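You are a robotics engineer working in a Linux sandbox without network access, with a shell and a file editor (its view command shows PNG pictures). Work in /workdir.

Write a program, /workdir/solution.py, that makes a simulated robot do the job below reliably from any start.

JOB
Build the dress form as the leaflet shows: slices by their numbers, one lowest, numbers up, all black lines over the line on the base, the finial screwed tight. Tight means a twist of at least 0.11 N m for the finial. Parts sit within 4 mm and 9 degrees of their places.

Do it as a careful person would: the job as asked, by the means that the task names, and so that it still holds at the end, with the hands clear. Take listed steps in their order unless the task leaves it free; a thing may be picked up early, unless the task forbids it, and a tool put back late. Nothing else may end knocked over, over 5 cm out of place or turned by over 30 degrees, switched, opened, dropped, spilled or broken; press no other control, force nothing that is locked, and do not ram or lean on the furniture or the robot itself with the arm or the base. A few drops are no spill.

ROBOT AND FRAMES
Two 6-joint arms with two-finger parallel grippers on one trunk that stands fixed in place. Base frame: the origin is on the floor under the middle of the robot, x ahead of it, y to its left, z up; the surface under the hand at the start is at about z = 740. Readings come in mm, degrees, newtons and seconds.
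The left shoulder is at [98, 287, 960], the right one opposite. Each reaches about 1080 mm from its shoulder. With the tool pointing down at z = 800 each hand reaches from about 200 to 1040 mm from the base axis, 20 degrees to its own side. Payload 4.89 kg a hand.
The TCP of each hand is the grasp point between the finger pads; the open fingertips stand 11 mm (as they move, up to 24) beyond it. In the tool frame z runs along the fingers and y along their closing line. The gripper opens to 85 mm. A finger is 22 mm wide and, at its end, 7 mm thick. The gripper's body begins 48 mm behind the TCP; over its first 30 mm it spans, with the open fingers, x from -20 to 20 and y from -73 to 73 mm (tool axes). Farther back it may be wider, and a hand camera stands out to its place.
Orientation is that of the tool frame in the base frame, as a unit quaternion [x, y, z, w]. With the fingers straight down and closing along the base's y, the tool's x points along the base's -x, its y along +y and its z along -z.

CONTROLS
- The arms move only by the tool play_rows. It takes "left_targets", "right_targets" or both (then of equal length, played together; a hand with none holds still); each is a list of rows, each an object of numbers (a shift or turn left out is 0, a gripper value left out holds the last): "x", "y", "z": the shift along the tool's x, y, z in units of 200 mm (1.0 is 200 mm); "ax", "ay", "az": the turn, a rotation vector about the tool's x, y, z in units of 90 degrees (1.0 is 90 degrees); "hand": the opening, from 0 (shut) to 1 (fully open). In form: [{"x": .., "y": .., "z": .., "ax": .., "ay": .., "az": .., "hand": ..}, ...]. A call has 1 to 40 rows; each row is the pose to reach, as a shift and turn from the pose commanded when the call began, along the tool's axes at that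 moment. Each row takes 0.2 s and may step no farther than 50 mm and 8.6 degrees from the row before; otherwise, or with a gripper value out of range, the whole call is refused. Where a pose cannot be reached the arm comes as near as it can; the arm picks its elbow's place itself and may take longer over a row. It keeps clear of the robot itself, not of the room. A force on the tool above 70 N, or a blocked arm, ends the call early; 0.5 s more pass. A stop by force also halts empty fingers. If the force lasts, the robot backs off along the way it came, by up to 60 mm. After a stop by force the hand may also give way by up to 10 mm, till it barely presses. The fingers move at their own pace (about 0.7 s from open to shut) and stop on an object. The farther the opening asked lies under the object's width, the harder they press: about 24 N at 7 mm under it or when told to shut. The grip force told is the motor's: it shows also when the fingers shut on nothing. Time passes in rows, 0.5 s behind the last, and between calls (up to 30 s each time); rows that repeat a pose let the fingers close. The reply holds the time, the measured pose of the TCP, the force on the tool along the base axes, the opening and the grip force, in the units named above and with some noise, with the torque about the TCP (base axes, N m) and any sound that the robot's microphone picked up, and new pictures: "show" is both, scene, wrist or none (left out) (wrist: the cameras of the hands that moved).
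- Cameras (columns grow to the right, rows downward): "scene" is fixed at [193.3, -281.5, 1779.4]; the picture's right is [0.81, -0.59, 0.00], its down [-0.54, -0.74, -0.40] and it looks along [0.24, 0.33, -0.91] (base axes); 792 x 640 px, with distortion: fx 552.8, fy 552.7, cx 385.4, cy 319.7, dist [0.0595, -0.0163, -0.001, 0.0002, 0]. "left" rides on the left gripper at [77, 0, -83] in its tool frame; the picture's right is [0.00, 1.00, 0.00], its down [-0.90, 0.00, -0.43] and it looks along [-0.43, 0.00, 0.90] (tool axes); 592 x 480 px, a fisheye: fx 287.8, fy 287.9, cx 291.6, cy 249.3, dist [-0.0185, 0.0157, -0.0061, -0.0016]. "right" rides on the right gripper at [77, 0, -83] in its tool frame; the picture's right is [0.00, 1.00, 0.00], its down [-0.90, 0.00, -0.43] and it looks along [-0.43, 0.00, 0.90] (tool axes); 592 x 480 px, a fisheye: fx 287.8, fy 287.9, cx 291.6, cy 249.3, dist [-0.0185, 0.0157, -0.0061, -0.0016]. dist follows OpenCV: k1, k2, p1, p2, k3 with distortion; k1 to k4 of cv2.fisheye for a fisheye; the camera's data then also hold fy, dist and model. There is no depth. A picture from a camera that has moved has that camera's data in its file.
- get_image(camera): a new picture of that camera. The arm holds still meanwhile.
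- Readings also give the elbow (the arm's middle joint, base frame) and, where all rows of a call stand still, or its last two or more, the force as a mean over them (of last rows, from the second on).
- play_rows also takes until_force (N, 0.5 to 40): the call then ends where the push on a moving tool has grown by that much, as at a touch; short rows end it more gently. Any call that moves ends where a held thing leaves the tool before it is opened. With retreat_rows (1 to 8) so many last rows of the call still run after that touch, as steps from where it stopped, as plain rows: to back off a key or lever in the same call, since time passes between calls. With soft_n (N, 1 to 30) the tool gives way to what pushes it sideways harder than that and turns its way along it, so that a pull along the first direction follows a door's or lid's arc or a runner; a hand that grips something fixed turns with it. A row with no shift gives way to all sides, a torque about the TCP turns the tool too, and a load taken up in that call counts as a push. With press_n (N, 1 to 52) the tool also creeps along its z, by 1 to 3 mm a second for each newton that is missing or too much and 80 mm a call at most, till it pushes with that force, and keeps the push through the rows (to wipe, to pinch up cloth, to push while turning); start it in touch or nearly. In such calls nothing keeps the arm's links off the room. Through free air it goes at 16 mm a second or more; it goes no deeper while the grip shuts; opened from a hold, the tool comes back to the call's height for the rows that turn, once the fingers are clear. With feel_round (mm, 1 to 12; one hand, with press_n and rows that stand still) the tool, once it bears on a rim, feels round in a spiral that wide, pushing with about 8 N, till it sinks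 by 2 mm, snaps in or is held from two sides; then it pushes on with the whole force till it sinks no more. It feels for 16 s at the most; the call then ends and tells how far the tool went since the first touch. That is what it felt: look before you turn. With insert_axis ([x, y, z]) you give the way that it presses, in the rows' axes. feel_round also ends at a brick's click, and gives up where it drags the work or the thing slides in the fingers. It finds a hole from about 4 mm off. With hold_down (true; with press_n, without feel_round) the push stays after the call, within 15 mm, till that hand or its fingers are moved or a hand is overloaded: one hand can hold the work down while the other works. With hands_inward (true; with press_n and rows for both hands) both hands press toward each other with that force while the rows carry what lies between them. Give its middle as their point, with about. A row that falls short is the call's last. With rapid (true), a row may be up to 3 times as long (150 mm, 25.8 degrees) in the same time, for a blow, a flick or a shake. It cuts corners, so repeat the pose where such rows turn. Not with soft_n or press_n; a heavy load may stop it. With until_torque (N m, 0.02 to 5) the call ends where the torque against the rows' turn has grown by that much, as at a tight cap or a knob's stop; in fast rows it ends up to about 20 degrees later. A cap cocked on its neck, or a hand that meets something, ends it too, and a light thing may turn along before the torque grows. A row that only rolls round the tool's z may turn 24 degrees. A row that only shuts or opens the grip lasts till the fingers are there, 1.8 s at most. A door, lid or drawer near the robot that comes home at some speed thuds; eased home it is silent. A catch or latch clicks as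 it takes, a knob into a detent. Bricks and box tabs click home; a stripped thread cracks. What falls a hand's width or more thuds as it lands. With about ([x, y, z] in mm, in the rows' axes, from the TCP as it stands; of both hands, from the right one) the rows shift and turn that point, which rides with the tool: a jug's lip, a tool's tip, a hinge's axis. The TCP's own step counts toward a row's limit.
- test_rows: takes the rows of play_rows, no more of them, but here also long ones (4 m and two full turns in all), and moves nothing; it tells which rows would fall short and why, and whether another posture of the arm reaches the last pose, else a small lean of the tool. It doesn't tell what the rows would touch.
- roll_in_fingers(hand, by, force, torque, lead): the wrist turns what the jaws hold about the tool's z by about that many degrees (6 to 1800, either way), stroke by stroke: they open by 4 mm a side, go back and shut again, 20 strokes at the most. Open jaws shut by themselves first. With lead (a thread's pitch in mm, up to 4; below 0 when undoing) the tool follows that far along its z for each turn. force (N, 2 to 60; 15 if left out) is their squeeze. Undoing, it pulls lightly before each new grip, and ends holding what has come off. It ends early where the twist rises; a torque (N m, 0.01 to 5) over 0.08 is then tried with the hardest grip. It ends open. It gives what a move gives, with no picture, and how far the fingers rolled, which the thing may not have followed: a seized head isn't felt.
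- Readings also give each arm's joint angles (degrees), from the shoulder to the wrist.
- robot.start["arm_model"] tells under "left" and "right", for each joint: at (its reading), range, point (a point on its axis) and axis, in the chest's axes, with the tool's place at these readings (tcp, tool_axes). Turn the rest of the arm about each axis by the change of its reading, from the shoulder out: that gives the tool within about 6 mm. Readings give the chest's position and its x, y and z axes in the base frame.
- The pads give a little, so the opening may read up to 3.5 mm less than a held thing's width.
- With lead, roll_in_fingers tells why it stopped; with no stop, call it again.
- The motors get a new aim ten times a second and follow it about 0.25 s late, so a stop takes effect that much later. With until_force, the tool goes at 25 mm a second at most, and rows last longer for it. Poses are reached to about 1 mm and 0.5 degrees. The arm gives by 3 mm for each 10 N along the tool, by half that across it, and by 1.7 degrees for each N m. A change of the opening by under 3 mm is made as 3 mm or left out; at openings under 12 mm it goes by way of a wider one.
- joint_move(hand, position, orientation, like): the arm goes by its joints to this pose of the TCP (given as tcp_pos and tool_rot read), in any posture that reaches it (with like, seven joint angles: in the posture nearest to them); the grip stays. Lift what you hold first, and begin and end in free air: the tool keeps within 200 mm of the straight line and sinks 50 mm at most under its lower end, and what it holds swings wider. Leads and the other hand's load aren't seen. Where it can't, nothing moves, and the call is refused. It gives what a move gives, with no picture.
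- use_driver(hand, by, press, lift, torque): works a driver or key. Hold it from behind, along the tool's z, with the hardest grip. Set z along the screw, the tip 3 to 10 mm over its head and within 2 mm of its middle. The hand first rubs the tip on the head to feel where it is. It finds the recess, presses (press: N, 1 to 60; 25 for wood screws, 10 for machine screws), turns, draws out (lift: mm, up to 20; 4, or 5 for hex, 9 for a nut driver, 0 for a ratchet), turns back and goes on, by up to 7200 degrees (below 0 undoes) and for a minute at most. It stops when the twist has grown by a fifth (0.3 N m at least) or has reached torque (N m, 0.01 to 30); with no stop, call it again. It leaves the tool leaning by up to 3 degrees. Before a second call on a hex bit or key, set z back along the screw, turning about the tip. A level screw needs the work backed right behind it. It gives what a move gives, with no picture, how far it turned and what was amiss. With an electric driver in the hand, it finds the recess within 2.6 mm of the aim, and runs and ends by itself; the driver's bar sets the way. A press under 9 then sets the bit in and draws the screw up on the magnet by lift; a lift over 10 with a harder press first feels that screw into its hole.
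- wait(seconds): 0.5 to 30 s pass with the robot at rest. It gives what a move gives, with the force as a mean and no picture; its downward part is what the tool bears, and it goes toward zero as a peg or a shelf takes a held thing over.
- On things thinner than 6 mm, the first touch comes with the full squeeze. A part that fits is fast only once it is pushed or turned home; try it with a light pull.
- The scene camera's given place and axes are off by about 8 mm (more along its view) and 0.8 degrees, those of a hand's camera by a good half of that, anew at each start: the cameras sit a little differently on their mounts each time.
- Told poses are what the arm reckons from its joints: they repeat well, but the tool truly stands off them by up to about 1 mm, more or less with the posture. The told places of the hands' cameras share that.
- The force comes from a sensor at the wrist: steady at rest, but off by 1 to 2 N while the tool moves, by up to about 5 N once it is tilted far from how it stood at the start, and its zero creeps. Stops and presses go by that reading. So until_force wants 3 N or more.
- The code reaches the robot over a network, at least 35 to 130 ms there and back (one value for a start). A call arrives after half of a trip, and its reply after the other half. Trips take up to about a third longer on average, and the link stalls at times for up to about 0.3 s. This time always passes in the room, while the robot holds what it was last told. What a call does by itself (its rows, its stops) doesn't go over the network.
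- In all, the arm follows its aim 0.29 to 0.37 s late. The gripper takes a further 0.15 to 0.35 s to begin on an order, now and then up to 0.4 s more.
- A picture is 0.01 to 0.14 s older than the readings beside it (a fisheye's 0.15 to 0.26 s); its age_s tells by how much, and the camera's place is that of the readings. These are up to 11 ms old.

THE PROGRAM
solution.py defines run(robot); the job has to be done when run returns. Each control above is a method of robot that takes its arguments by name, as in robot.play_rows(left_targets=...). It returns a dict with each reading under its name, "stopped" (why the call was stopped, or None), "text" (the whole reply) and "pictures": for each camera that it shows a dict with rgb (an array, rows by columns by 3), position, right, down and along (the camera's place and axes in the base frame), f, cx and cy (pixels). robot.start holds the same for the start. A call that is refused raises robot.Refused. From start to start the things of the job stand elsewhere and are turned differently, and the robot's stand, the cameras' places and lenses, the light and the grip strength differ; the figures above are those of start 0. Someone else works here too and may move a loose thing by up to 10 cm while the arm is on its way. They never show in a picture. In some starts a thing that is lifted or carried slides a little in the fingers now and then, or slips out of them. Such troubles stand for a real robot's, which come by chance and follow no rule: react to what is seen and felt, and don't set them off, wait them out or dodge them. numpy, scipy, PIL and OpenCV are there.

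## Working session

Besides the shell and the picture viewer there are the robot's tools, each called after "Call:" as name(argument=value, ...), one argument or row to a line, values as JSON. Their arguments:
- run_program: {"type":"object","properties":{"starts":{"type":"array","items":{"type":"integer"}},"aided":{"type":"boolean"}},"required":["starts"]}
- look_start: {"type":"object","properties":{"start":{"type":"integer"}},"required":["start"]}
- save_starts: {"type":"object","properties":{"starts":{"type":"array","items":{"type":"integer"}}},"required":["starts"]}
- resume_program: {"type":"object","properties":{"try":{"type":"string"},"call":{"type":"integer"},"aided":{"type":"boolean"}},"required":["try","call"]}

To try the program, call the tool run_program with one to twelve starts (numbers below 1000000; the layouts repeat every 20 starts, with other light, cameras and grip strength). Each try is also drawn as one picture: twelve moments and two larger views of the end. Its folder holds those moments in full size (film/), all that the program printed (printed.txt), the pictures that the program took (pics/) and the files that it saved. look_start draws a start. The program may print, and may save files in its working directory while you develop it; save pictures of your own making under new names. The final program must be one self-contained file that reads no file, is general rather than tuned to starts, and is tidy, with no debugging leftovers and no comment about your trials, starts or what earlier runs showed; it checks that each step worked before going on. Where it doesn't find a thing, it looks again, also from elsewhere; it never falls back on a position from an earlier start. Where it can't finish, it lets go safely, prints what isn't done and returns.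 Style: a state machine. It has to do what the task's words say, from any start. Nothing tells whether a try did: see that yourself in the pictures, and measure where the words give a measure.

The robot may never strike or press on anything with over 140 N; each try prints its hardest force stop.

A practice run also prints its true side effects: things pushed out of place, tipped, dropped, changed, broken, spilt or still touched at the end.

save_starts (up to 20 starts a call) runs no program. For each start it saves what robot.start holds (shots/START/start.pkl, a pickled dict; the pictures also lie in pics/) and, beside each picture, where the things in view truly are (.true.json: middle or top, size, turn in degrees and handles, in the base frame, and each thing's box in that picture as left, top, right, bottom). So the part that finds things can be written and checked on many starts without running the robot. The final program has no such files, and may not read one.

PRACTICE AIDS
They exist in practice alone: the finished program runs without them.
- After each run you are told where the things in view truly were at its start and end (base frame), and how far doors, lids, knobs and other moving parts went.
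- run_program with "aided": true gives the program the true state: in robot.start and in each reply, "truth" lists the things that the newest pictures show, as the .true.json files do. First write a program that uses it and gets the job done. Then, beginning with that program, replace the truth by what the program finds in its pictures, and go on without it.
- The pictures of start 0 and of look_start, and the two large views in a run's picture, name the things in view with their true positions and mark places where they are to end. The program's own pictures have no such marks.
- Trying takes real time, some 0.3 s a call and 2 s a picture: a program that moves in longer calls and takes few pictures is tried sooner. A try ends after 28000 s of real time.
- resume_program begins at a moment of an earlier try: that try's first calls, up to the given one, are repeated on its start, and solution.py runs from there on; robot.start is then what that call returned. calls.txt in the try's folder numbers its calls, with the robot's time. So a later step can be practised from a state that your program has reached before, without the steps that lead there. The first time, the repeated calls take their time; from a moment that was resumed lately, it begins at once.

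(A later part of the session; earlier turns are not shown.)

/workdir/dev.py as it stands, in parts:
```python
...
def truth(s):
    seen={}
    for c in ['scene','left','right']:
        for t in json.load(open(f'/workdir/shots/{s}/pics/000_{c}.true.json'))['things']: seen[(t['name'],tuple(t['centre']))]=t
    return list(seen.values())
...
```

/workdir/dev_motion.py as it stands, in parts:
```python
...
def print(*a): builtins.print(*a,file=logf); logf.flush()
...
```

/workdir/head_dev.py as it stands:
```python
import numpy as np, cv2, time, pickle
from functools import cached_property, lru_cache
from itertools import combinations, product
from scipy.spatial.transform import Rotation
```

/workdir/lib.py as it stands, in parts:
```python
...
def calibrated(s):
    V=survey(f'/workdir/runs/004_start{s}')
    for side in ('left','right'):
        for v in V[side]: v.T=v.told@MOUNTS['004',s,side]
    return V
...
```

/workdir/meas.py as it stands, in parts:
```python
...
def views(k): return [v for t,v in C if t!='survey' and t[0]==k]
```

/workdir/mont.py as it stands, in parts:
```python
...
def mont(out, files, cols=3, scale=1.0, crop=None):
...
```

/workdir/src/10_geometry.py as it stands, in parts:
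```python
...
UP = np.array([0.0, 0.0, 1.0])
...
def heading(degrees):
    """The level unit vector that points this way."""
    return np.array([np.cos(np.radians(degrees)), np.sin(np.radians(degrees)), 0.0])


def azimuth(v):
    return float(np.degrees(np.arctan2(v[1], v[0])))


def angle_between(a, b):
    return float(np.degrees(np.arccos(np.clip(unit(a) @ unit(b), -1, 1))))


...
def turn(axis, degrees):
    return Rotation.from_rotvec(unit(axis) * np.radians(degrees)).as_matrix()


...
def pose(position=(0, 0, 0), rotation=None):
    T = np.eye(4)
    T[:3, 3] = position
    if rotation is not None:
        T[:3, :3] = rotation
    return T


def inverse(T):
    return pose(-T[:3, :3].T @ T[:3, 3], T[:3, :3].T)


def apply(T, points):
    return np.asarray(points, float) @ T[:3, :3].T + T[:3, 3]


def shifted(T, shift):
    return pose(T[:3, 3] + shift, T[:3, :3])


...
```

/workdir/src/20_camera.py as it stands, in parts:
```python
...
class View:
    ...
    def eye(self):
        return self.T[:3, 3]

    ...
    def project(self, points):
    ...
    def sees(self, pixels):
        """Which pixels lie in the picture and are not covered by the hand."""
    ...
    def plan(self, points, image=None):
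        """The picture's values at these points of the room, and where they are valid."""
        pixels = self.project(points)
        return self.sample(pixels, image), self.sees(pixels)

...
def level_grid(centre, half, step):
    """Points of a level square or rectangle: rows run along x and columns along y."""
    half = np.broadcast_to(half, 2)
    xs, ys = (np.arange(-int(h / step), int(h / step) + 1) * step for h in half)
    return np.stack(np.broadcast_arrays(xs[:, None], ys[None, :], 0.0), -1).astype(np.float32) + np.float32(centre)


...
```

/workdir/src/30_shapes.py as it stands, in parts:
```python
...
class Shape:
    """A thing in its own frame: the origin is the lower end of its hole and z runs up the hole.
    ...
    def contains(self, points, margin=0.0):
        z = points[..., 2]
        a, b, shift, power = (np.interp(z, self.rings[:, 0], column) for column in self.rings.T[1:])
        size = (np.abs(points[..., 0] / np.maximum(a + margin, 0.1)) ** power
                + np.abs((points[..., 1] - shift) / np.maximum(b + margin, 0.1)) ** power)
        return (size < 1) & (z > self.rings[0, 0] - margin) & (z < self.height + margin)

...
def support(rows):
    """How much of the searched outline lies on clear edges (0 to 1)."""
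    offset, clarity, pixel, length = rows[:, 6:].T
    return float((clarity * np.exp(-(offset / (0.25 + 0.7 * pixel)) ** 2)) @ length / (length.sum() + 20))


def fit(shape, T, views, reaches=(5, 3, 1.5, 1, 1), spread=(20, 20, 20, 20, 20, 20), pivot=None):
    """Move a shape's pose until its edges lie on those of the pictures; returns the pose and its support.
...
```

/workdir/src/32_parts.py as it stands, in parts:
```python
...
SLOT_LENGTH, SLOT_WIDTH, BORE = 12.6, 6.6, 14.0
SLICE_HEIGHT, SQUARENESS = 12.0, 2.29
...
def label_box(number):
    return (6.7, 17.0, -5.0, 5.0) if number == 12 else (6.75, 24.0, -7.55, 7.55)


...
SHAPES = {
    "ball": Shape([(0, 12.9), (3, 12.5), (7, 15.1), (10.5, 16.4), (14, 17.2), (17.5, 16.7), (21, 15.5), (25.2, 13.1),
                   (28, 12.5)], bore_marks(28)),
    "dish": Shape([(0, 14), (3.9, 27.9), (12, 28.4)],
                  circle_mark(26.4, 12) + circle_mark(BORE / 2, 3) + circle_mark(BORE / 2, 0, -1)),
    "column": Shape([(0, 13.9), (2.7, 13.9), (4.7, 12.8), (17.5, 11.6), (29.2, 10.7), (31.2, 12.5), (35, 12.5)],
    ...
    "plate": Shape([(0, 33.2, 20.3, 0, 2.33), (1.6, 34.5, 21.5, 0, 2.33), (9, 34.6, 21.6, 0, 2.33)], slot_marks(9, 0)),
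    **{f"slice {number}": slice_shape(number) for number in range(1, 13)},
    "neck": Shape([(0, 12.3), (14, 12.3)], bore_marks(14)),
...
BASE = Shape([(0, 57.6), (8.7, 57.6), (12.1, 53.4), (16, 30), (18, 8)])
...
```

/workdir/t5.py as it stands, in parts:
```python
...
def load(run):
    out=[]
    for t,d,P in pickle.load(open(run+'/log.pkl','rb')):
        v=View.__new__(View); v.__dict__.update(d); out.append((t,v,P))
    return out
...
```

```bash
cd /workdir && sed -e 's/^left //' -e 's/err \[[^]]*\]//' -e 's/^stopped.*/STOP/' runs/008_start0/log.txt | awk '/^\[/{if(keep||$0~/ 1 [0-9.]+$/&&0){print};last=$0;keep=0;next} /^(grip|lift| rel| seat)/{print "    " last} {print}' | grep -v '^right_\|^chest\|elbow\|joint' | cut -c1-330 | head -130
```

```text
right [ 400. -330. 1150.]  F [ 0.2  0.8 -1.2] w 85.2 0.1 8 2.5
part [405.53 315.03 748.     0.     0.   -91.42] 0.6380702017648044
ASK 54
    [402.5 324.2 770.7]  F [-4.7  3.7 -3.2] w 54.3 0.1 1 13.9
grip k 1.0 [ 0.08  0.17 -0.22  0.98  0.8   0.07] 0.63
ASK 51
    [402.5 324.2 770.7]  F [-4.9  3.8 -3.2] w 51.3 0.0 1 17.0
grip k 1.0 [ 0.17  0.48 -0.44  0.75  0.88 -0.04] 0.63
ASK 48
    [402.5 324.2 770.7]  F [-4.7  4.3 -2.2] w 48.9 2.4 1 20.1
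grip k 0.98 [ 0.85  0.79 -1.17  1.9  -0.36  0.13] 0.63
ASK 45
    [402.5 324.2 770.7]  F [-4.5  3.9 -3.6] w 46.8 5.5 1 23.8
grip k 0.94 [ 1.39  0.33 -0.92  2.52 -0.14  0.33] 0.65
ASK 42
    [402.5 324.2 770.7]  F [-4.5  4.1 -3. ] w 45.3 10.3 1 26.6
grip k 0.92 [ 1.92  0.21 -2.01  2.51 -1.02  0.34] 0.64
ASK 35
    [402.5 324.2 770.7]  F [-4.3  4.   0.8] w 44.1 19.3 1 29.4
grip k 0.88 [ 1.16  0.15 -0.2   1.12  0.89 -0.14] 0.63
ASK 45
    [402.5 324.2 770.7]  F [-4.4  4.1 -1.9] w 47.1 5.3 1 32.6
grip k 0.96 [ 1.96  0.63 -2.08  2.35 -0.63  0.46] 0.64
ASK 48
    [402.5 324.2 770.7]  F [-4.4  3.9 -2. ] w 47.1 5.2 1 35.0
grip k 0.96 [ 2.06  0.67 -2.    2.47 -0.68  0.4 ] 0.64
ASK 60
    [402.5 324.2 770.7]  F [-4.6  3.2 -3. ] w 59.7 0.1 1 37.9
grip k 0.94 [-1.65 -0.15  7.21  1.69  5.47  1.25] 0.63
ASK 47
    [402.5 324.2 770.7]  F [-4.2  3.8 -1.7] w 48.3 2.9 1 40.7
grip k 0.92 [-1.17  0.04  6.4   2.87  5.22  1.71] 0.65
    [402.5 324.2 830.7]  F [-4.4  3.8 -4.2] w 48.3 3.0 4 42.6
lift k 0.98 [ 5.02 -0.35 -8.29 -0.06 -6.67 -0.63] 0.63
hover k 0.98 [-0.14 -0.06  1.   -3.36 -0.71 -0.2 ] 0.51
rod [507.48  42.1  740.    -0.     0.    11.  ] 0.459666477105727
TRY 0 1.5
    [ 496.9   37.6 1036.1]  F [-1.3 -2.1 -0.1] w 48.3 2.7 1 58.9
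 rel [ -0.19   1.63 271.28  -0.01  -0.06   0.14]
STOP
    [ 496.9   37.6 1033. ]  F [-1.1 -2.  -0.2] w 48.3 2.4 2 60.1
 rel [  0.16   1.36 268.18  -0.01  -0.06   0.14]
 after k 0.98 [-0.2   0.74  2.46  4.17  1.38 -0.6 ] 0.51
hover k 0.98 [ 0.26  0.54  1.87  5.02  0.56 -0.05] 0.51
rod [507.72  42.07 740.     0.    -0.    11.  ] 0.45735020418047456
TRY 0 0
    [ 496.7   37.5 1034.4]  F [-1.1 -2.  -0.2] w 48.3 2.3 1 66.4
 rel [  0.36   0.7  270.52   0.09   0.19   0.1 ]
STOP
    [ 496.7   37.5 1029.8]  F [-1.1 -1.5 -0.3] w 48.0 2.3 2 67.6
 rel [  0.46   0.17 266.62   0.09   0.19   0.1 ]
 after k 0.94 [-2.13  0.38  4.52 -0.35  3.21 -0.37] 0.56
hover k 0.98 [-0.17  0.28  0.02  1.18 -0.38  0.39] 0.55
rod [507.51  41.96 740.    -0.     0.    11.  ] 0.4365215213872028
TRY 0 0
    [ 496.7   37.7 1034.6]  F [-1.4 -1.4 -0.3] w 48.3 2.8 1 73.9
 rel [ -0.1    0.52 271.41   0.02   0.17  -0.03]
STOP
    [ 496.7   37.7 1016.8]  F [-1.2 -1.9  0. ] w 48.3 2.6 2 75.7
 rel [ -0.17   0.12 253.51   0.02   0.17  -0.03]
 after k 0.98 [-0.44  0.66  1.18  2.69 -0.53  0.46] 0.57
hover k 0.98 [ 0.78  0.44  0.39  1.24 -2.81  0.53] 0.54
rod [507.72  42.1  740.    -0.     0.    10.99] 0.3955328942833276
TRY 0 0
    [ 497.2   38.1 1034.8]  F [-1.3 -1.6 -0.7] w 48.3 2.9 1 82.4
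 rel [  0.25   0.26 271.93  -0.18  -0.07   0.18]
    [ 497.2   38.1 1003.3]  F [-0.4 -2.3  0.4] w 48.9 3.5 2 84.4
 rel [  0.14   0.18 240.93  -0.13  -0.09   0.08]
 after k 1.0 [-0.09 -0.8   0.65 -2.98 -2.15 -0.44] 0.5
hover k 1.0 [-1.05  0.07  2.4  -1.18  0.15 -0.01] 0.5
rod [507.69  42.32 740.    -0.     0.    10.99] 0.3803043923937554
TRY 1.5 0
    [ 499.7   38.3 1032.3]  F [-1.2 -1.3 -0.5] w 50.4 7.4 1 91.3
 rel [  1.55   0.42 272.    -0.14  -0.06   0.25]
STOP
    [ 499.7   38.3 1019.2]  F [-1.8 -2.6  0.1] w 50.4 8.5 2 92.9
 rel [  1.9    0.1  258.19  -0.24  -0.05   0.2 ]
 after k 1.0 [-0.99  0.16  0.55 -0.87  2.97 -0.68] 0.5
hover k 1.0 [-0.04 -0.11 -0.99  0.55  2.21 -0.2 ] 0.53
rod [507.75  42.02 740.    -0.     0.    10.99] 0.3851283288310455
TRY -1.5 0
    [ 496.    37.5 1032.9]  F [-1.1 -1.3  0.1] w 50.4 7.7 1 99.3
 rel [ -1.54   0.23 271.56   0.13   0.11   0.01]
STOP
    [ 496.    37.5 1018.8]  F [-0.5 -2.6 -0.4] w 50.4 8.1 2 100.9
 rel [ -1.1    0.34 257.17   0.18   0.1   -0.1 ]
 after k 1.0 [-1.01  0.32  1.65 -0.53  1.92 -0.5 ] 0.52
hover k 1.0 [ 0.09  0.16 -0.12 -0.57 -0.92 -0.1 ] 0.51
rod [507.53  42.11 740.    -0.    -0.    10.99] 0.4425714141719088
FEEL
clock: 117.8
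left_tcp_pos: [497.5, 37.9, 967.9]
left_tool_rot: [0.894, 0.099, 0.437, 0.007]
left_force: [-1.1, -1.8, -0.1]
left_mean force: [-1.06, -2.17, 0.95]
left_torque: [0.14, -0.1, 0.14]
left_grip_width: 50.4
left_finger_force: 7.5
the left tool went since the first touch: [-0.3, -1.1, -62.1]
    [ 497.3   39.  1032.2]  F [-0.9 -1.7 -0.2] w 50.4 8.1 1 107.4
 rel [ -0.08   0.34 205.99  -0.03   0.09   0.  ]
 after k 1.0 [-0.83 -0.19  1.44 -2.33  1.94 -0.98] 0.42
STOP
    [497.6  37.6 782.7]  F [-0.8 -1.8  1. ] w 50.4 8.0 2 124.0
 seat k 1.0 [-0.94 -0.    1.27 -0.56  2.48 -0.74] 0.47
    [497.6  37.6 782.7]  F [-0.8 -1.8  1. ] w 50.4 8.0 2 124.0
 rel [-0.07  0.03 20.78  0.02  0.18 -0.1 ]
```

```bash
cd /workdir
cat > t7.py <<'E'
from lib import *
ims=[]
for s in (0,1,8,15):
    V=calibrated(s); b=truth(s)[0]['centre']
    grid=level_grid([b[0]+60,b[1],740],(420,760),2.0)
    out=np.zeros(grid.shape,np.uint8)
    for v in (V['left'][1],V['right'][1]):
        rgb,ok=v.plan(grid,v.rgb); m=ok&((grid[...,1]>b[1])==(v.eye[1]>b[1])); out[m]=rgb[m]
    ims.append(out[::-1,::-1,::-1]); print([v.eye-[b[0],b[1],740] for v in V['left']] if s==0 else '')
mont('tmp/a.png',ims,2)
E
python3 t7.py
```

```text
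[array([ 43.62, 399.5 , 369.29]), array([-66.18, 155.9 , 447.79]), array([-17.38, 128.4 , 352.39]), array([ 40.97, 308.3 , 280.87]), array([-18.79, 330.24, 275.92]), array([-129.11,  304.78,  273.1 ]), array([-116.29,  190.65,  275.08]), array([-16.51, 213.52, 273.68]), array([  5.82, 214.6 , 334.21])]
```

View /workdir/tmp/a.png

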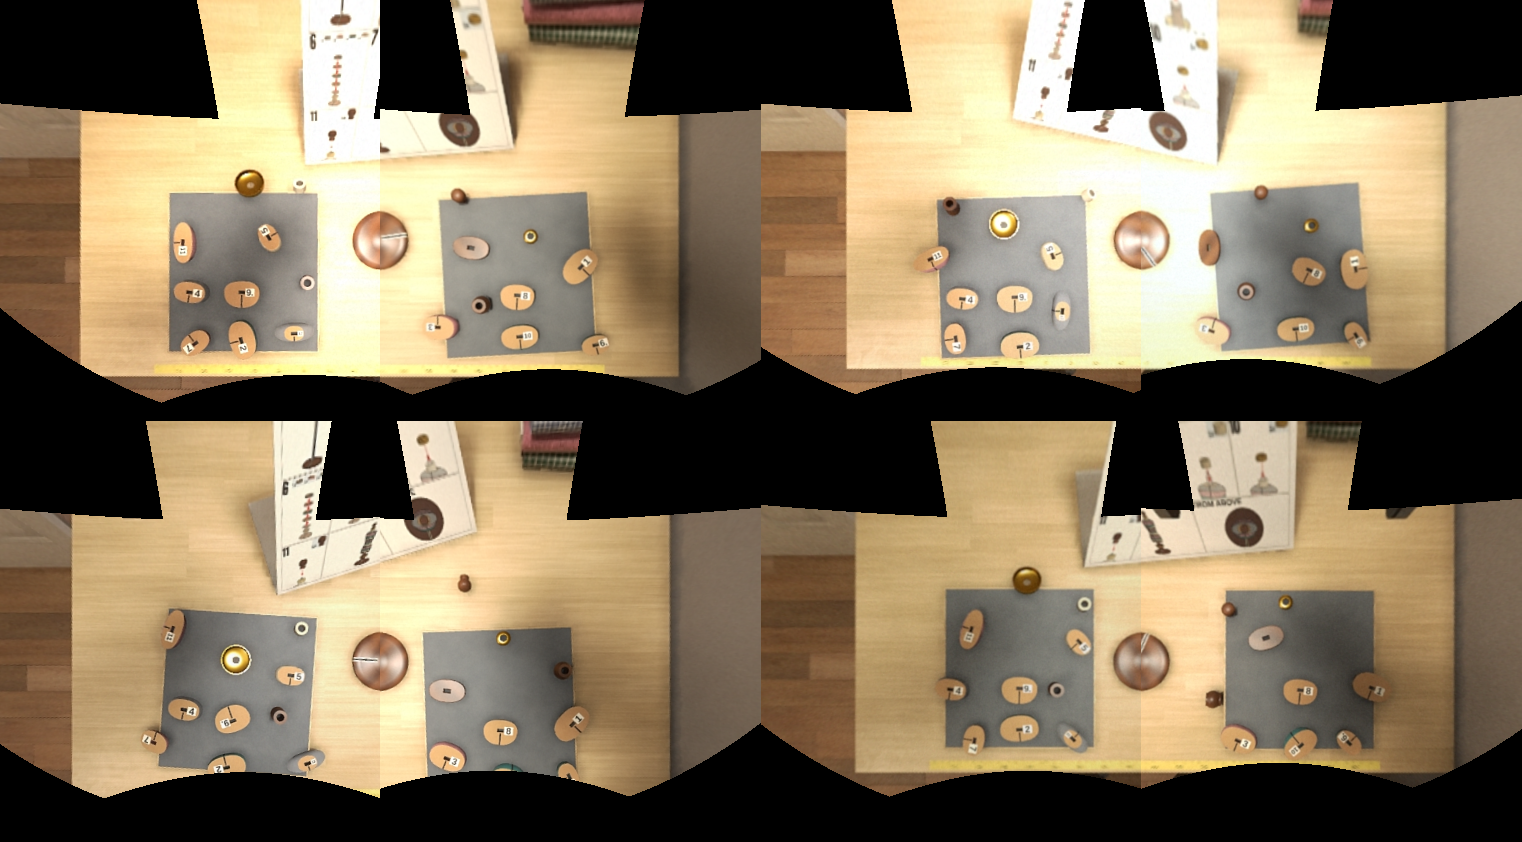

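```bash
cd /workdir && cat > t8.py <<'E'
from lib import *
ims=[]
for s in (1,10,15,7):
    V=calibrated(s); b=truth(s)[0]['centre']
    grid=level_grid([b[0]-30,b[1],755],(250,520),1.5)
    S=[];W=[]
    for v in V['left'][1:]+V['right'][1:]:
        t,ok=v.plan(grid); d=v.eye-grid; n=np.linalg.norm(d,axis=-1)
        w=ok*(d[...,2]/n)**4/(n/300)**4
        c=np.stack([t[...,0]-t[...,1],t[...,1]-t[...,2]],-1)
        good=ok&(w>0.15)
        warm=c.sum(-1); mat=good&(warm<0.2); wood=good&(warm>0.3)
        if len(S) in (1,4,12): print(s,np.median(c[mat],0),np.median(c[wood],0),np.median(t[mat]),np.median(t[wood]))
        t=t-np.median(t[mat],0)
        S.append(t);W.append(w)
    S=np.array(S);W=np.array(W)
    F=(S*W[...,None]).sum(0)/(W.sum(0)[...,None]+1e-9)
    c=np.stack([F[...,0]-F[...,1],F[...,1]-F[...,2]],-1)
    a=np.clip(np.exp(F)*80,0,255).astype(np.uint8)[::-1,::-1,::-1]
    ch=np.clip(np.stack([np.zeros_like(c[...,0]),c[...,1]*300+40,c[...,0]*500+40],-1),0,255).astype(np.uint8)[::-1,::-1]
    ims+=[a,ch]
mont('tmp/a.png',ims,2)
E
python3 t8.py
```

```text
1 [0.01 0.06] [0.22 0.29] 5.3578844 5.1976194
1 [0.01 0.03] [0.16 0.3 ] 5.175124 5.2845592
1 [-0.01  0.02] [0.16 0.33] 5.2014513 5.1052313
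10 [0.02 0.  ] [0.16 0.22] 4.5799637 5.244137
10 [ 0.01 -0.01] [0.17 0.28] 4.9588394 5.0647144
10 [-0.03 -0.04] [0.14 0.26] 4.926833 5.0475855
15 [0.01 0.07] [0.15 0.29] 4.534017 5.060912
15 [0.01 0.06] [0.17 0.34] 4.76961 4.899324
15 [0.02 0.07] [0.21 0.37] 4.803316 4.6597614
7 [0.   0.03] [0.17 0.28] 5.4765453 5.278305
7 [0.04 0.01] [0.15 0.28] 5.1910424 5.394323
7 [0.03 0.02] [0.19 0.33] 5.0212746 5.161375
```

View /workdir/tmp/a.png

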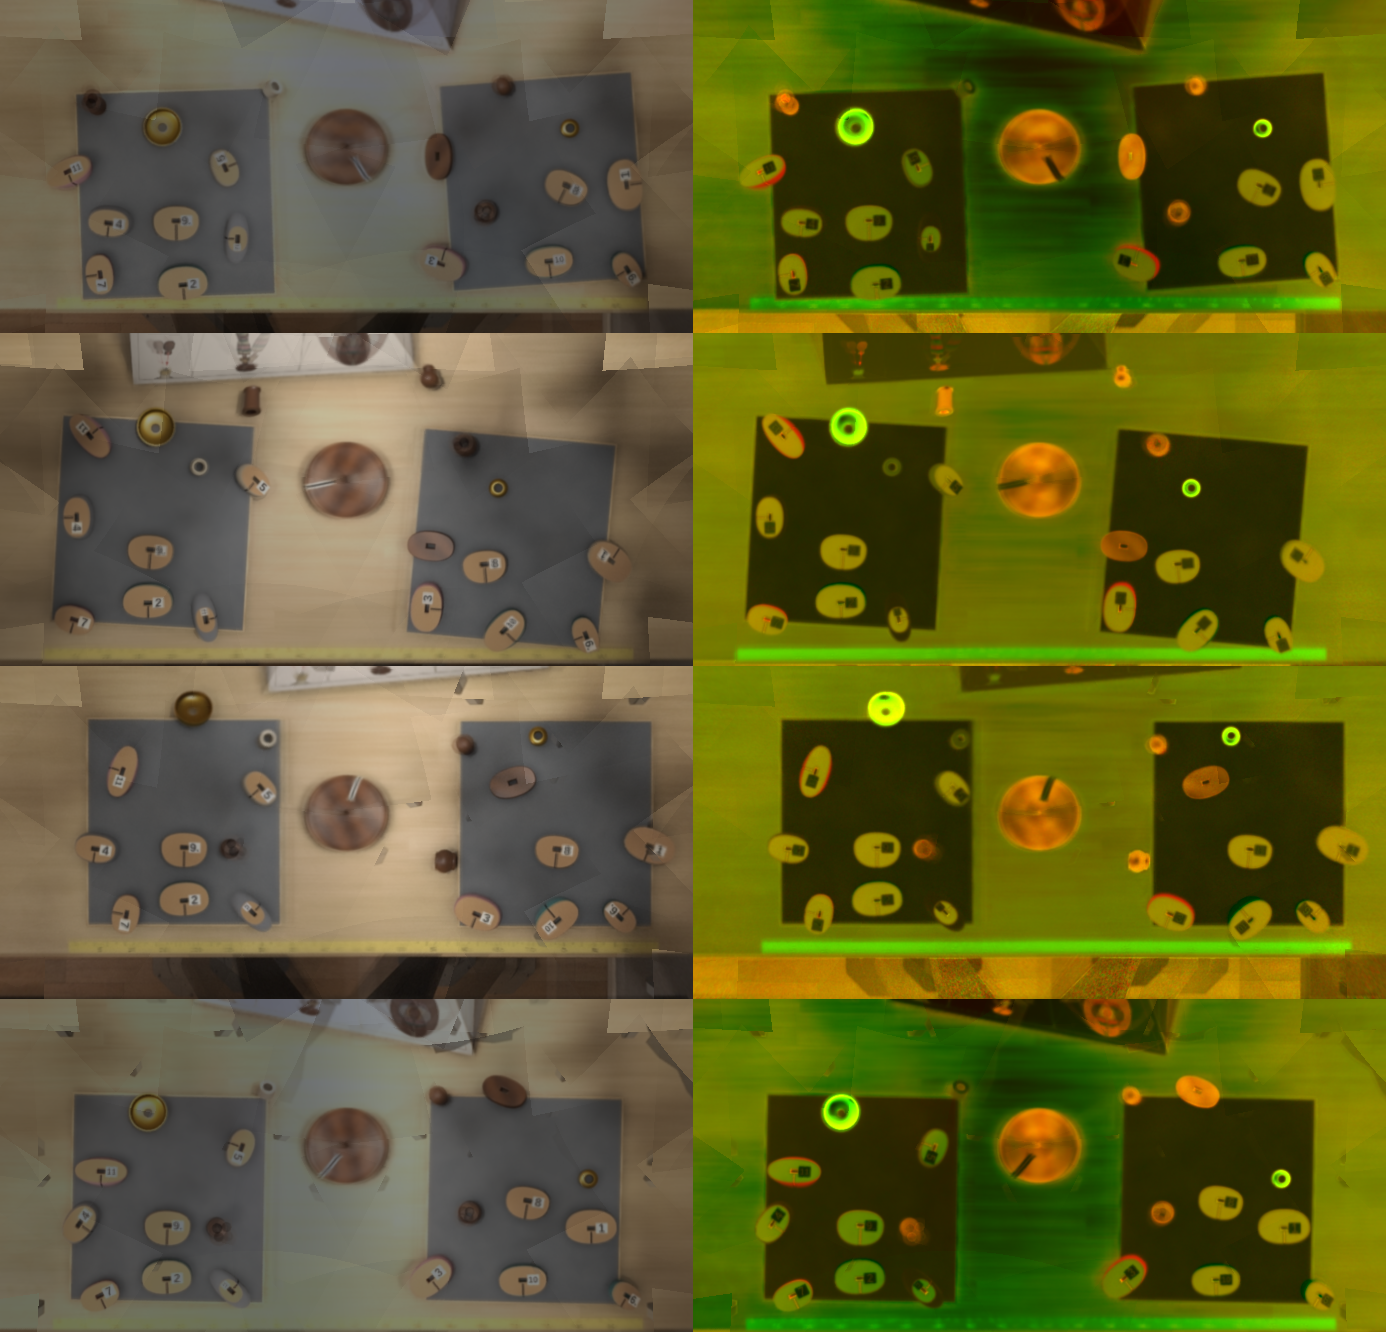

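```bash
cd /workdir && cat > src/34_finding.py <<'E'
# ----------------------------------------------------------------------------- finding parts

MAT_HEIGHT = 8.0
TINTS = {"ball": "brown", "column": "brown", "plate": "brown", "finial": "brown", "dish": "brass", "cap": "brass"}


def is_slice(name):
    return name.startswith("slice")


def is_keyed(name):
    return name == "plate" or is_slice(name)


def tilt(T):
    return angle_between(T[:3, 2], UP)


def lowest(shape, T):
    return float(apply(T, shape.wall)[..., 2].min())


def best_views(views, point, count):
    """The pictures that show a place from nearest and most steeply."""
    around = point + np.array([[0, 0, 0], [15, 0, 0], [-15, 0, 0], [0, 15, 0], [0, -15, 0]])
    seeing = [view for view in views if view.sees(view.project(around)).all()]
    return sorted(seeing, key=lambda view: -(view.eye - point)[2] / np.linalg.norm(view.eye - point) ** 2.5)[:count]


class Plan:
    """A map of the table from straight above, blended from several pictures."""

    def __init__(self, views, centre, half, step=1.0):
        self.grid, self.step = level_grid(centre, half, step), step
        total, weights = np.zeros(self.grid.shape, np.float32), np.zeros(self.grid.shape[:2], np.float32)
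        for view in views:
            tones, valid = view.plan(self.grid)
            sight = np.float32(view.eye) - self.grid
            steep = sight[..., 2] / np.linalg.norm(sight, axis=2)
            inset = cv2.distanceTransform((valid & (steep > 0.55)).astype(np.uint8), cv2.DIST_L2, 3) * step
            weight = np.minimum(inset / 25, 1) ** 2 * steep ** 12 * (300 / sight[..., 2]) ** 2
            total += tones * weight[..., None]
            weights += weight
        self.valid = weights > 1e-5
        self.tones = total / np.maximum(weights, 1e-9)[..., None]
        self.tones[~self.valid] = 5.0
        self.red, self.yellow = self.tones[..., 0] - self.tones[..., 1], self.tones[..., 1] - self.tones[..., 2]

    def blurred(self, image, size):
        return cv2.GaussianBlur(image, (0, 0), size / self.step)

    def disc(self, diameter):
        return cv2.getStructuringElement(cv2.MORPH_ELLIPSE, (int(diameter / self.step) | 1,) * 2)

    def tinted(self, tint):
        if tint == "brown":
            return self.blurred(self.red - 0.55 * self.yellow, 1.5) > 0.085
        return (self.blurred(self.yellow, 1.5) > 0.52) & (self.blurred(self.red, 1.5) > 0.08)

    def blobs(self, mask, thinnest):
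        """Middle, area and long direction of each patch of a mask."""
        mask = cv2.morphologyEx(mask.astype(np.uint8), cv2.MORPH_CLOSE, self.disc(7))
        outlines = cv2.findContours(mask, cv2.RETR_EXTERNAL, cv2.CHAIN_APPROX_SIMPLE)[0]
        mask = cv2.morphologyEx(cv2.drawContours(mask, outlines, -1, 1, -1), cv2.MORPH_OPEN, self.disc(thinnest))
        count, labels = cv2.connectedComponents(mask)
        for label in range(1, count):
            points = self.grid[labels == label].astype(float)
            longest = np.linalg.eigh(np.cov(points[:, :2].T))[1][:, 1]
            yield points.mean(0), len(points) * self.step ** 2, azimuth(longest)

    def peaks(self, score, least, apart):
        """Cells where a score is highest within its surroundings, best first."""
        score = np.where(cv2.erode(self.valid.astype(np.uint8), self.disc(20)) > 0, score, 0).astype(np.float32)
        cells = np.argwhere((score >= cv2.dilate(score, self.disc(2 * apart))) & (score > least))
        return sorted(map(tuple, cells), key=lambda cell: -score[cell])

    def small_things(self):
        """Places where edges run in all directions, as round a small part and unlike along a rim."""
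        dx, dy = (cv2.Sobel(self.tones, -1, *order) / (8 * self.step) for order in ((1, 0), (0, 1)))
        size = np.sqrt((dx * dx + dy * dy).sum(2, keepdims=True)) + 0.03
        xx, yy, xy = (self.blurred((product / size ** 2).sum(2), 7) for product in (dx * dx, dy * dy, dx * dy))
        weaker = (xx + yy) / 2 - np.hypot((xx - yy) / 2, xy)
        return [self.grid[cell].astype(float) for cell in self.peaks(weaker, 0.03, 20)]

    def labels(self):
        """Poses at which the pattern of a slice's top shows: slot, white label and black line."""
        image = self.tones[..., 1:] - self.blurred(self.tones[..., 1:], 6)
        spots = level_grid((0, 0, 0), 27, self.step)
        scores, kinds = [], list(product((1, 12), range(0, 360, 12)))
        for number, yaw in kinds:
            x, y, (x0, x1, y0, y1) = spots @ heading(yaw), spots @ heading(yaw + 90), label_box(number)
            label = (x > x0) & (x < x1) & (y > y0) & (y < y1)
            digits = (np.abs(x - (x0 + x1) / 2) < 0.22 * (x1 - x0)) & (np.abs(y) < 0.7 * y1)
            dark = (0.6 * ((np.abs(x) < SLOT_LENGTH / 2) & (np.abs(y) < SLOT_WIDTH / 2))
                    + ((np.abs(x) < 1.5) & (y < -5) & (y > -y1 - 9)))
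            pattern = np.float32(np.dstack([0.25 * label - dark - 0.4 * digits, 0.6 * label - 0.7 * dark - 0.6 * digits]))
            pattern = self.blurred(pattern, 0.9) - self.blurred(pattern, 6)
            scores.append(cv2.filter2D(image[..., 0], -1, pattern[..., 0]) + cv2.filter2D(image[..., 1], -1, pattern[..., 1]))
            scores[-1] /= np.linalg.norm(pattern)
            if len(scores) == 1:
                best, choice = scores[0], np.zeros(image.shape[:2], int)
            choice[scores[-1] > best] = len(scores) - 1
            best, scores[-1] = np.maximum(best, scores[-1]), None
        energy = np.sqrt(cv2.filter2D((image ** 2).sum(2), -1, np.float32(self.disc(44))) + 3 / self.step ** 2)
        self.match = best / energy
        return [(kinds[choice[cell]][0], pose(self.grid[cell] - SLICE_HEIGHT * UP, turn(UP, kinds[choice[cell]][1])))
                for cell in self.peaks(best / energy, 0.33, 20)]


@lru_cache(maxsize=None)
def label_picture(number):
    """A number as it stands on its label, on a grid of 32 by 36 cells."""
    ink = np.zeros((160, 300), np.uint8)
    cv2.putText(ink, str(number) + "." * (number in (6, 9)), (20, 120), cv2.FONT_HERSHEY_SIMPLEX, 4, 255, 15)
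    x, y, width, height = cv2.boundingRect(ink)
    wide, high = {1: (6.4, 9.2), 6: (10.2, 9.4), 9: (10.2, 9.4), 10: (11.6, 8.0), 11: (11.0, 7.8), 12: (11.6, 8.0)}.get(
        number, (6.7, 9.4))
    scale = np.array([wide / width, high / height]) * 8
    shift = np.array([72, 64]) - scale * [x + width / 2, y + height / 2]
    ink = cv2.warpAffine(np.float32(ink), np.column_stack([np.diag(scale), shift]), (144, 128))
    return -cv2.GaussianBlur(cv2.resize(ink, (36, 32), interpolation=cv2.INTER_AREA), (0, 0), 1.0)


def read_label(number, T, views):
    """How well the label of a slice at this pose shows the number (a correlation)."""
    x0, x1, y0, y1 = label_box(number)
    scale = (x1 - x0) / 17.25
    xs, ys = (x0 + x1) / 2 + (np.arange(32) - 15.5) * scale / 2, (13.5 - np.arange(28)) * scale / 2
    cells = apply(T, np.stack(np.broadcast_arrays(xs[None], ys[:, None], SLICE_HEIGHT), -1))
    seen = sum(np.exp(view.plan(cells)[0].mean(2)) for view in views)
    return float(cv2.matchTemplate(label_picture(number), np.float32(seen), cv2.TM_CCOEFF_NORMED).max())


def find_slices(names, plan, views, known):
    """Poses and supports of those slices whose labels show in the plan."""
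    choices = []
    for size, T in plan.labels():
        near = best_views(views, apply(T, SLICE_HEIGHT * UP), 4)
        if not near or covered(apply(T, SLICE_HEIGHT * UP), known):
            continue
        T, quality = max((fit(Shape([(11.9, 0.1), (12, 0.1)], SHAPES[f"slice {size}"].marks), shifted(T, dz * UP), near,
                              (3, 2, 1, 1), (5, 5, 5, 8, 8, 8)) for dz in (-4, 2)), key=lambda result: result[1])
        if quality < 0.2:
            continue
        readings = {number: read_label(number, T, near[:2]) for number in range(1, 13)}
        for number in sorted(readings, key=readings.get)[-3:]:
            if readings[number] > max(0.5, max(readings.values()) - 0.12):
                placed, quality = fit(SHAPES[f"slice {number}"], T, near, (2, 1, 1))
                choices.append((read_label(number, placed, near[:2]) + quality, f"slice {number}", placed, quality))
    return [choice for choice in choices if choice[3] > 0.25]


def resting_poses(name, direction):
    """Ways in which a part may lie: upright, upside down, or, if it is round and tall, on its side."""
    if is_slice(name):
        return [turn(UP, yaw) @ turn([1, 0, 0], 180) for yaw in range(0, 360, 30)]
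    upright = [turn(UP, direction)] + [turn(heading(a), 20) @ turn(UP, direction) for a in range(0, 360, 90)]
    if name in ("plate", "dish", "cap"):
        return upright + [turn(UP, direction) @ turn([1, 0, 0], 180)]
    lying = [turn(heading(a), {"ball": 72, "finial": 77}.get(name, 90)) for a in range(0, 360, 30)]
    return upright + lying + ([turn([1, 0, 0], 180)] if name == "column" else [])


def fit_anyhow(name, spot, direction, views, table):
    """The best pose of a part near a spot, however it lies, and its support."""
    shape, tries = SHAPES[name], []
    for R, floor in product(resting_poses(name, direction), (table + 1, table + MAT_HEIGHT)):
        T = pose(spot - R @ shape.middle, R)
        tries.append(fit(shape, shifted(T, (floor - lowest(shape, T)) * UP), views[:3], (6, 3), (8, 8, 2, 8, 8, 8)))
    tries = [fit(shape, T, views, (3, 2, 1, 1)) for T, _ in sorted(tries, key=lambda result: -result[1])[:5]]
    return max(((T, quality - 0.05 * max(0, abs(lowest(shape, T) - table - 4) - 6)) for T, quality in tries),
               key=lambda result: result[1])


def covered(point, things):
    """Whether a place of the table lies under or at the edge of one of these (shape, pose) pairs."""
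    column = point + np.arange(-20, 30, 4)[:, None] * UP
    return any(shape.contains(apply(inverse(T), column), 6).any() for shape, T in things)


def find_parts(names, views, room, centre, half):
    """Look for the named parts in an area of the table; returns the poses of those found."""
    plan = Plan(views, (*centre[:2], room.table + 17), half)
    known, found = room.things(without=names), {}

    def take(choices):
        for _, name, T, _ in sorted(choices, key=lambda choice: -choice[0]):
            if name not in found and not covered(apply(T, SHAPES[name].middle), known):
                known.append((SHAPES[name], T))
                if name in names:
                    found[name] = T

    def tried(name, spot, direction):
        near = best_views(views, spot, 5)
        if near and room.holds(spot) and not covered(spot, known):
            T, quality = fit_anyhow(name, spot, direction, near, room.table)
            if DEBUG: print(name, spot, round(quality, 2), round(tilt(T)))
            if quality > 0.3:
                yield quality, name, T, quality

    if any(map(is_slice, names)):
        take(find_slices(names, plan, views, known))
    for tint in ("brown", "brass"):
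        take([choice for spot, area, direction in plan.blobs(plan.tinted(tint), 13) for name in names
              if TINTS.get(name) == tint and 0.35 < area / (4 * SHAPES[name].radius * SHAPES[name].rings[:, 2].max()) < 1.8
              for choice in tried(name, spot, direction)])
    missing = [name for name in names if name not in found]
    if 0 < len(missing) <= 3:
        spots = [spot for spot in plan.small_things() if room.holds(spot) and not covered(spot, known)][:8]
        take([choice for spot in spots for name in missing for choice in tried(name, spot, 0)])
    return found


E
cat > t9.py <<'E'
from lib import *
import lib,sys
lib.DEBUG=len(sys.argv)==2
class R:
    table=740
    def things(s,without): return [(BASE,pose([*s.b[:2],740]))]
    def holds(s,p): return -255<p[0]-s.b[0]<200
ims=[]
for s in map(int,sys.argv[1:]):
    V=calibrated(s); tr=truth(s); r=R(); r.b=b=np.array(tr[0]['centre']); views=V['left'][1:]+V['right'][1:]
    t0=time.time(); F=find_parts(list(SHAPES),views,r,b+[-30,0,0],(250,520)); t1=time.time()-t0
    tr=json.load(open(f'shots/{s}/pics/000_scene.true.json'))['things']
    bad=[]
    for n,T in F.items():
        c=apply(T,SHAPES[n].middle); t=min(truth(s),key=lambda t:np.linalg.norm(c-t['centre'])); d=np.linalg.norm(c-t['centre'])
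        if d<25:
            size=2*SHAPES[n].radius
            if d>5 or abs(tilt(T)-t['tilt'])>3 or abs(size-t['size'][0])>3: bad.append((n,round(d,1),round(tilt(T)),t['tilt'],t['size']))
    print(s,round(t1,1),'missing',[n for n in SHAPES if n not in F],bad,{n:round(tilt(F[n])) for n in ('neck','cap','finial') if n in F})
    pickle.dump(F,open(f'tmp/found{s}.pkl','wb'))
E
python3 t9.py 10
```

```text
plate [ 471.62 -243.85  757.  ] 0.5 174
ball [ 621.38 -295.73  757.  ] 0.55 1
column [ 621.38 -295.73  757.  ] 0.49 2
finial [ 621.38 -295.73  757.  ] 0.32 17
ball [687.95  25.51 757.  ] 0.29 74
column [687.95  25.51 757.  ] 0.52 94
finial [687.95  25.51 757.  ] 0.33 81
ball [ 723.52 -241.21  757.  ] 0.26 13
column [ 723.52 -241.21  757.  ] 0.25 17
finial [ 723.52 -241.21  757.  ] 0.52 79
ball [ 766.4  -128.16  757.  ] 0.21 68
plate [ 766.4  -128.16  757.  ] 0.26 23
cap [ 558.08 -344.93  757.  ] 0.61 7
dish [650.27 168.96 757.  ] 0.53 1
slice 4 [585. 103. 757.] 0.11 178
neck [585. 103. 757.] 0.69 1
slice 4 [751.  35. 757.] 0.16 172
neck [751.  35. 757.] 0.27 83
slice 4 [ 451. -509.  757.] 0.27 172
neck [ 451. -509.  757.] 0.24 91
slice 4 [765. 157. 757.] 0.1 175
neck [765. 157. 757.] 0.13 19
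slice 4 [655. 135. 757.] 0.12 175
neck [655. 135. 757.] 0.16 85
slice 4 [734. 152. 757.] 0.2 177
neck [734. 152. 757.] 0.23 93
slice 4 [ 619. -516.  757.] 0.08 178
neck [ 619. -516.  757.] 0.1 18
slice 4 [ 642. -240.  757.] 0.09 174
neck [ 642. -240.  757.] 0.11 21
10 20.3 missing ['slice 4'] [('slice 1', np.float64(1.1), 3, 0, [68.0, 45.0, 12.0]), ('plate', np.float64(1.1), 174, 0, [70.0, 44.0, 9.0])] {'neck': 1, 'cap': 7, 'finial': 79}
```

```bash
cd /workdir && cat > t10.py <<'E'
from meas import *
res=pickle.load(open('tmp/slices.pkl','rb')); ims=[]; out={}
for n in range(1,13):
    V=views(n+3) if n<12 else views(18)
    T,s=fit(SHAPES[f'slice {n}'],res[n][1],V)
    x0,x1,y0,y1=label_box(n); sc=(x1-x0)/17.25; k=16
    xs=(x0+x1)/2+np.arange(-9,9,1/k)*sc; ys=-np.arange(-8,8,1/k)*sc
    cells=apply(T,np.stack(np.broadcast_arrays(xs[None],ys[:,None],12.),-1))
    im=sum(v.plan(cells,v.rgb)[0].mean(2)/np.percentile(v.plan(cells,v.rgb)[0].mean(2),90) for v in best_views(V,T[:3,3],3)); im=np.uint8(np.clip(im/im.max()*255,0,255)); out[n]=im
    im=cv2.cvtColor(im,cv2.COLOR_GRAY2BGR)
    for a in range(-8,9,2):
        c=(0,0,255) if a==0 else (0,200,0)
        cv2.line(im,((a+9)*k,0),((a+9)*k,999),c,1); cv2.line(im,(0,(a+8)*k),(999,(a+8)*k),c,1)
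    ims.append(im)
mont('tmp/a.png',ims,4); pickle.dump(out,open('tmp/glyphs.pkl','wb'))
E
python3 t10.py
```

```text
(no output)
```

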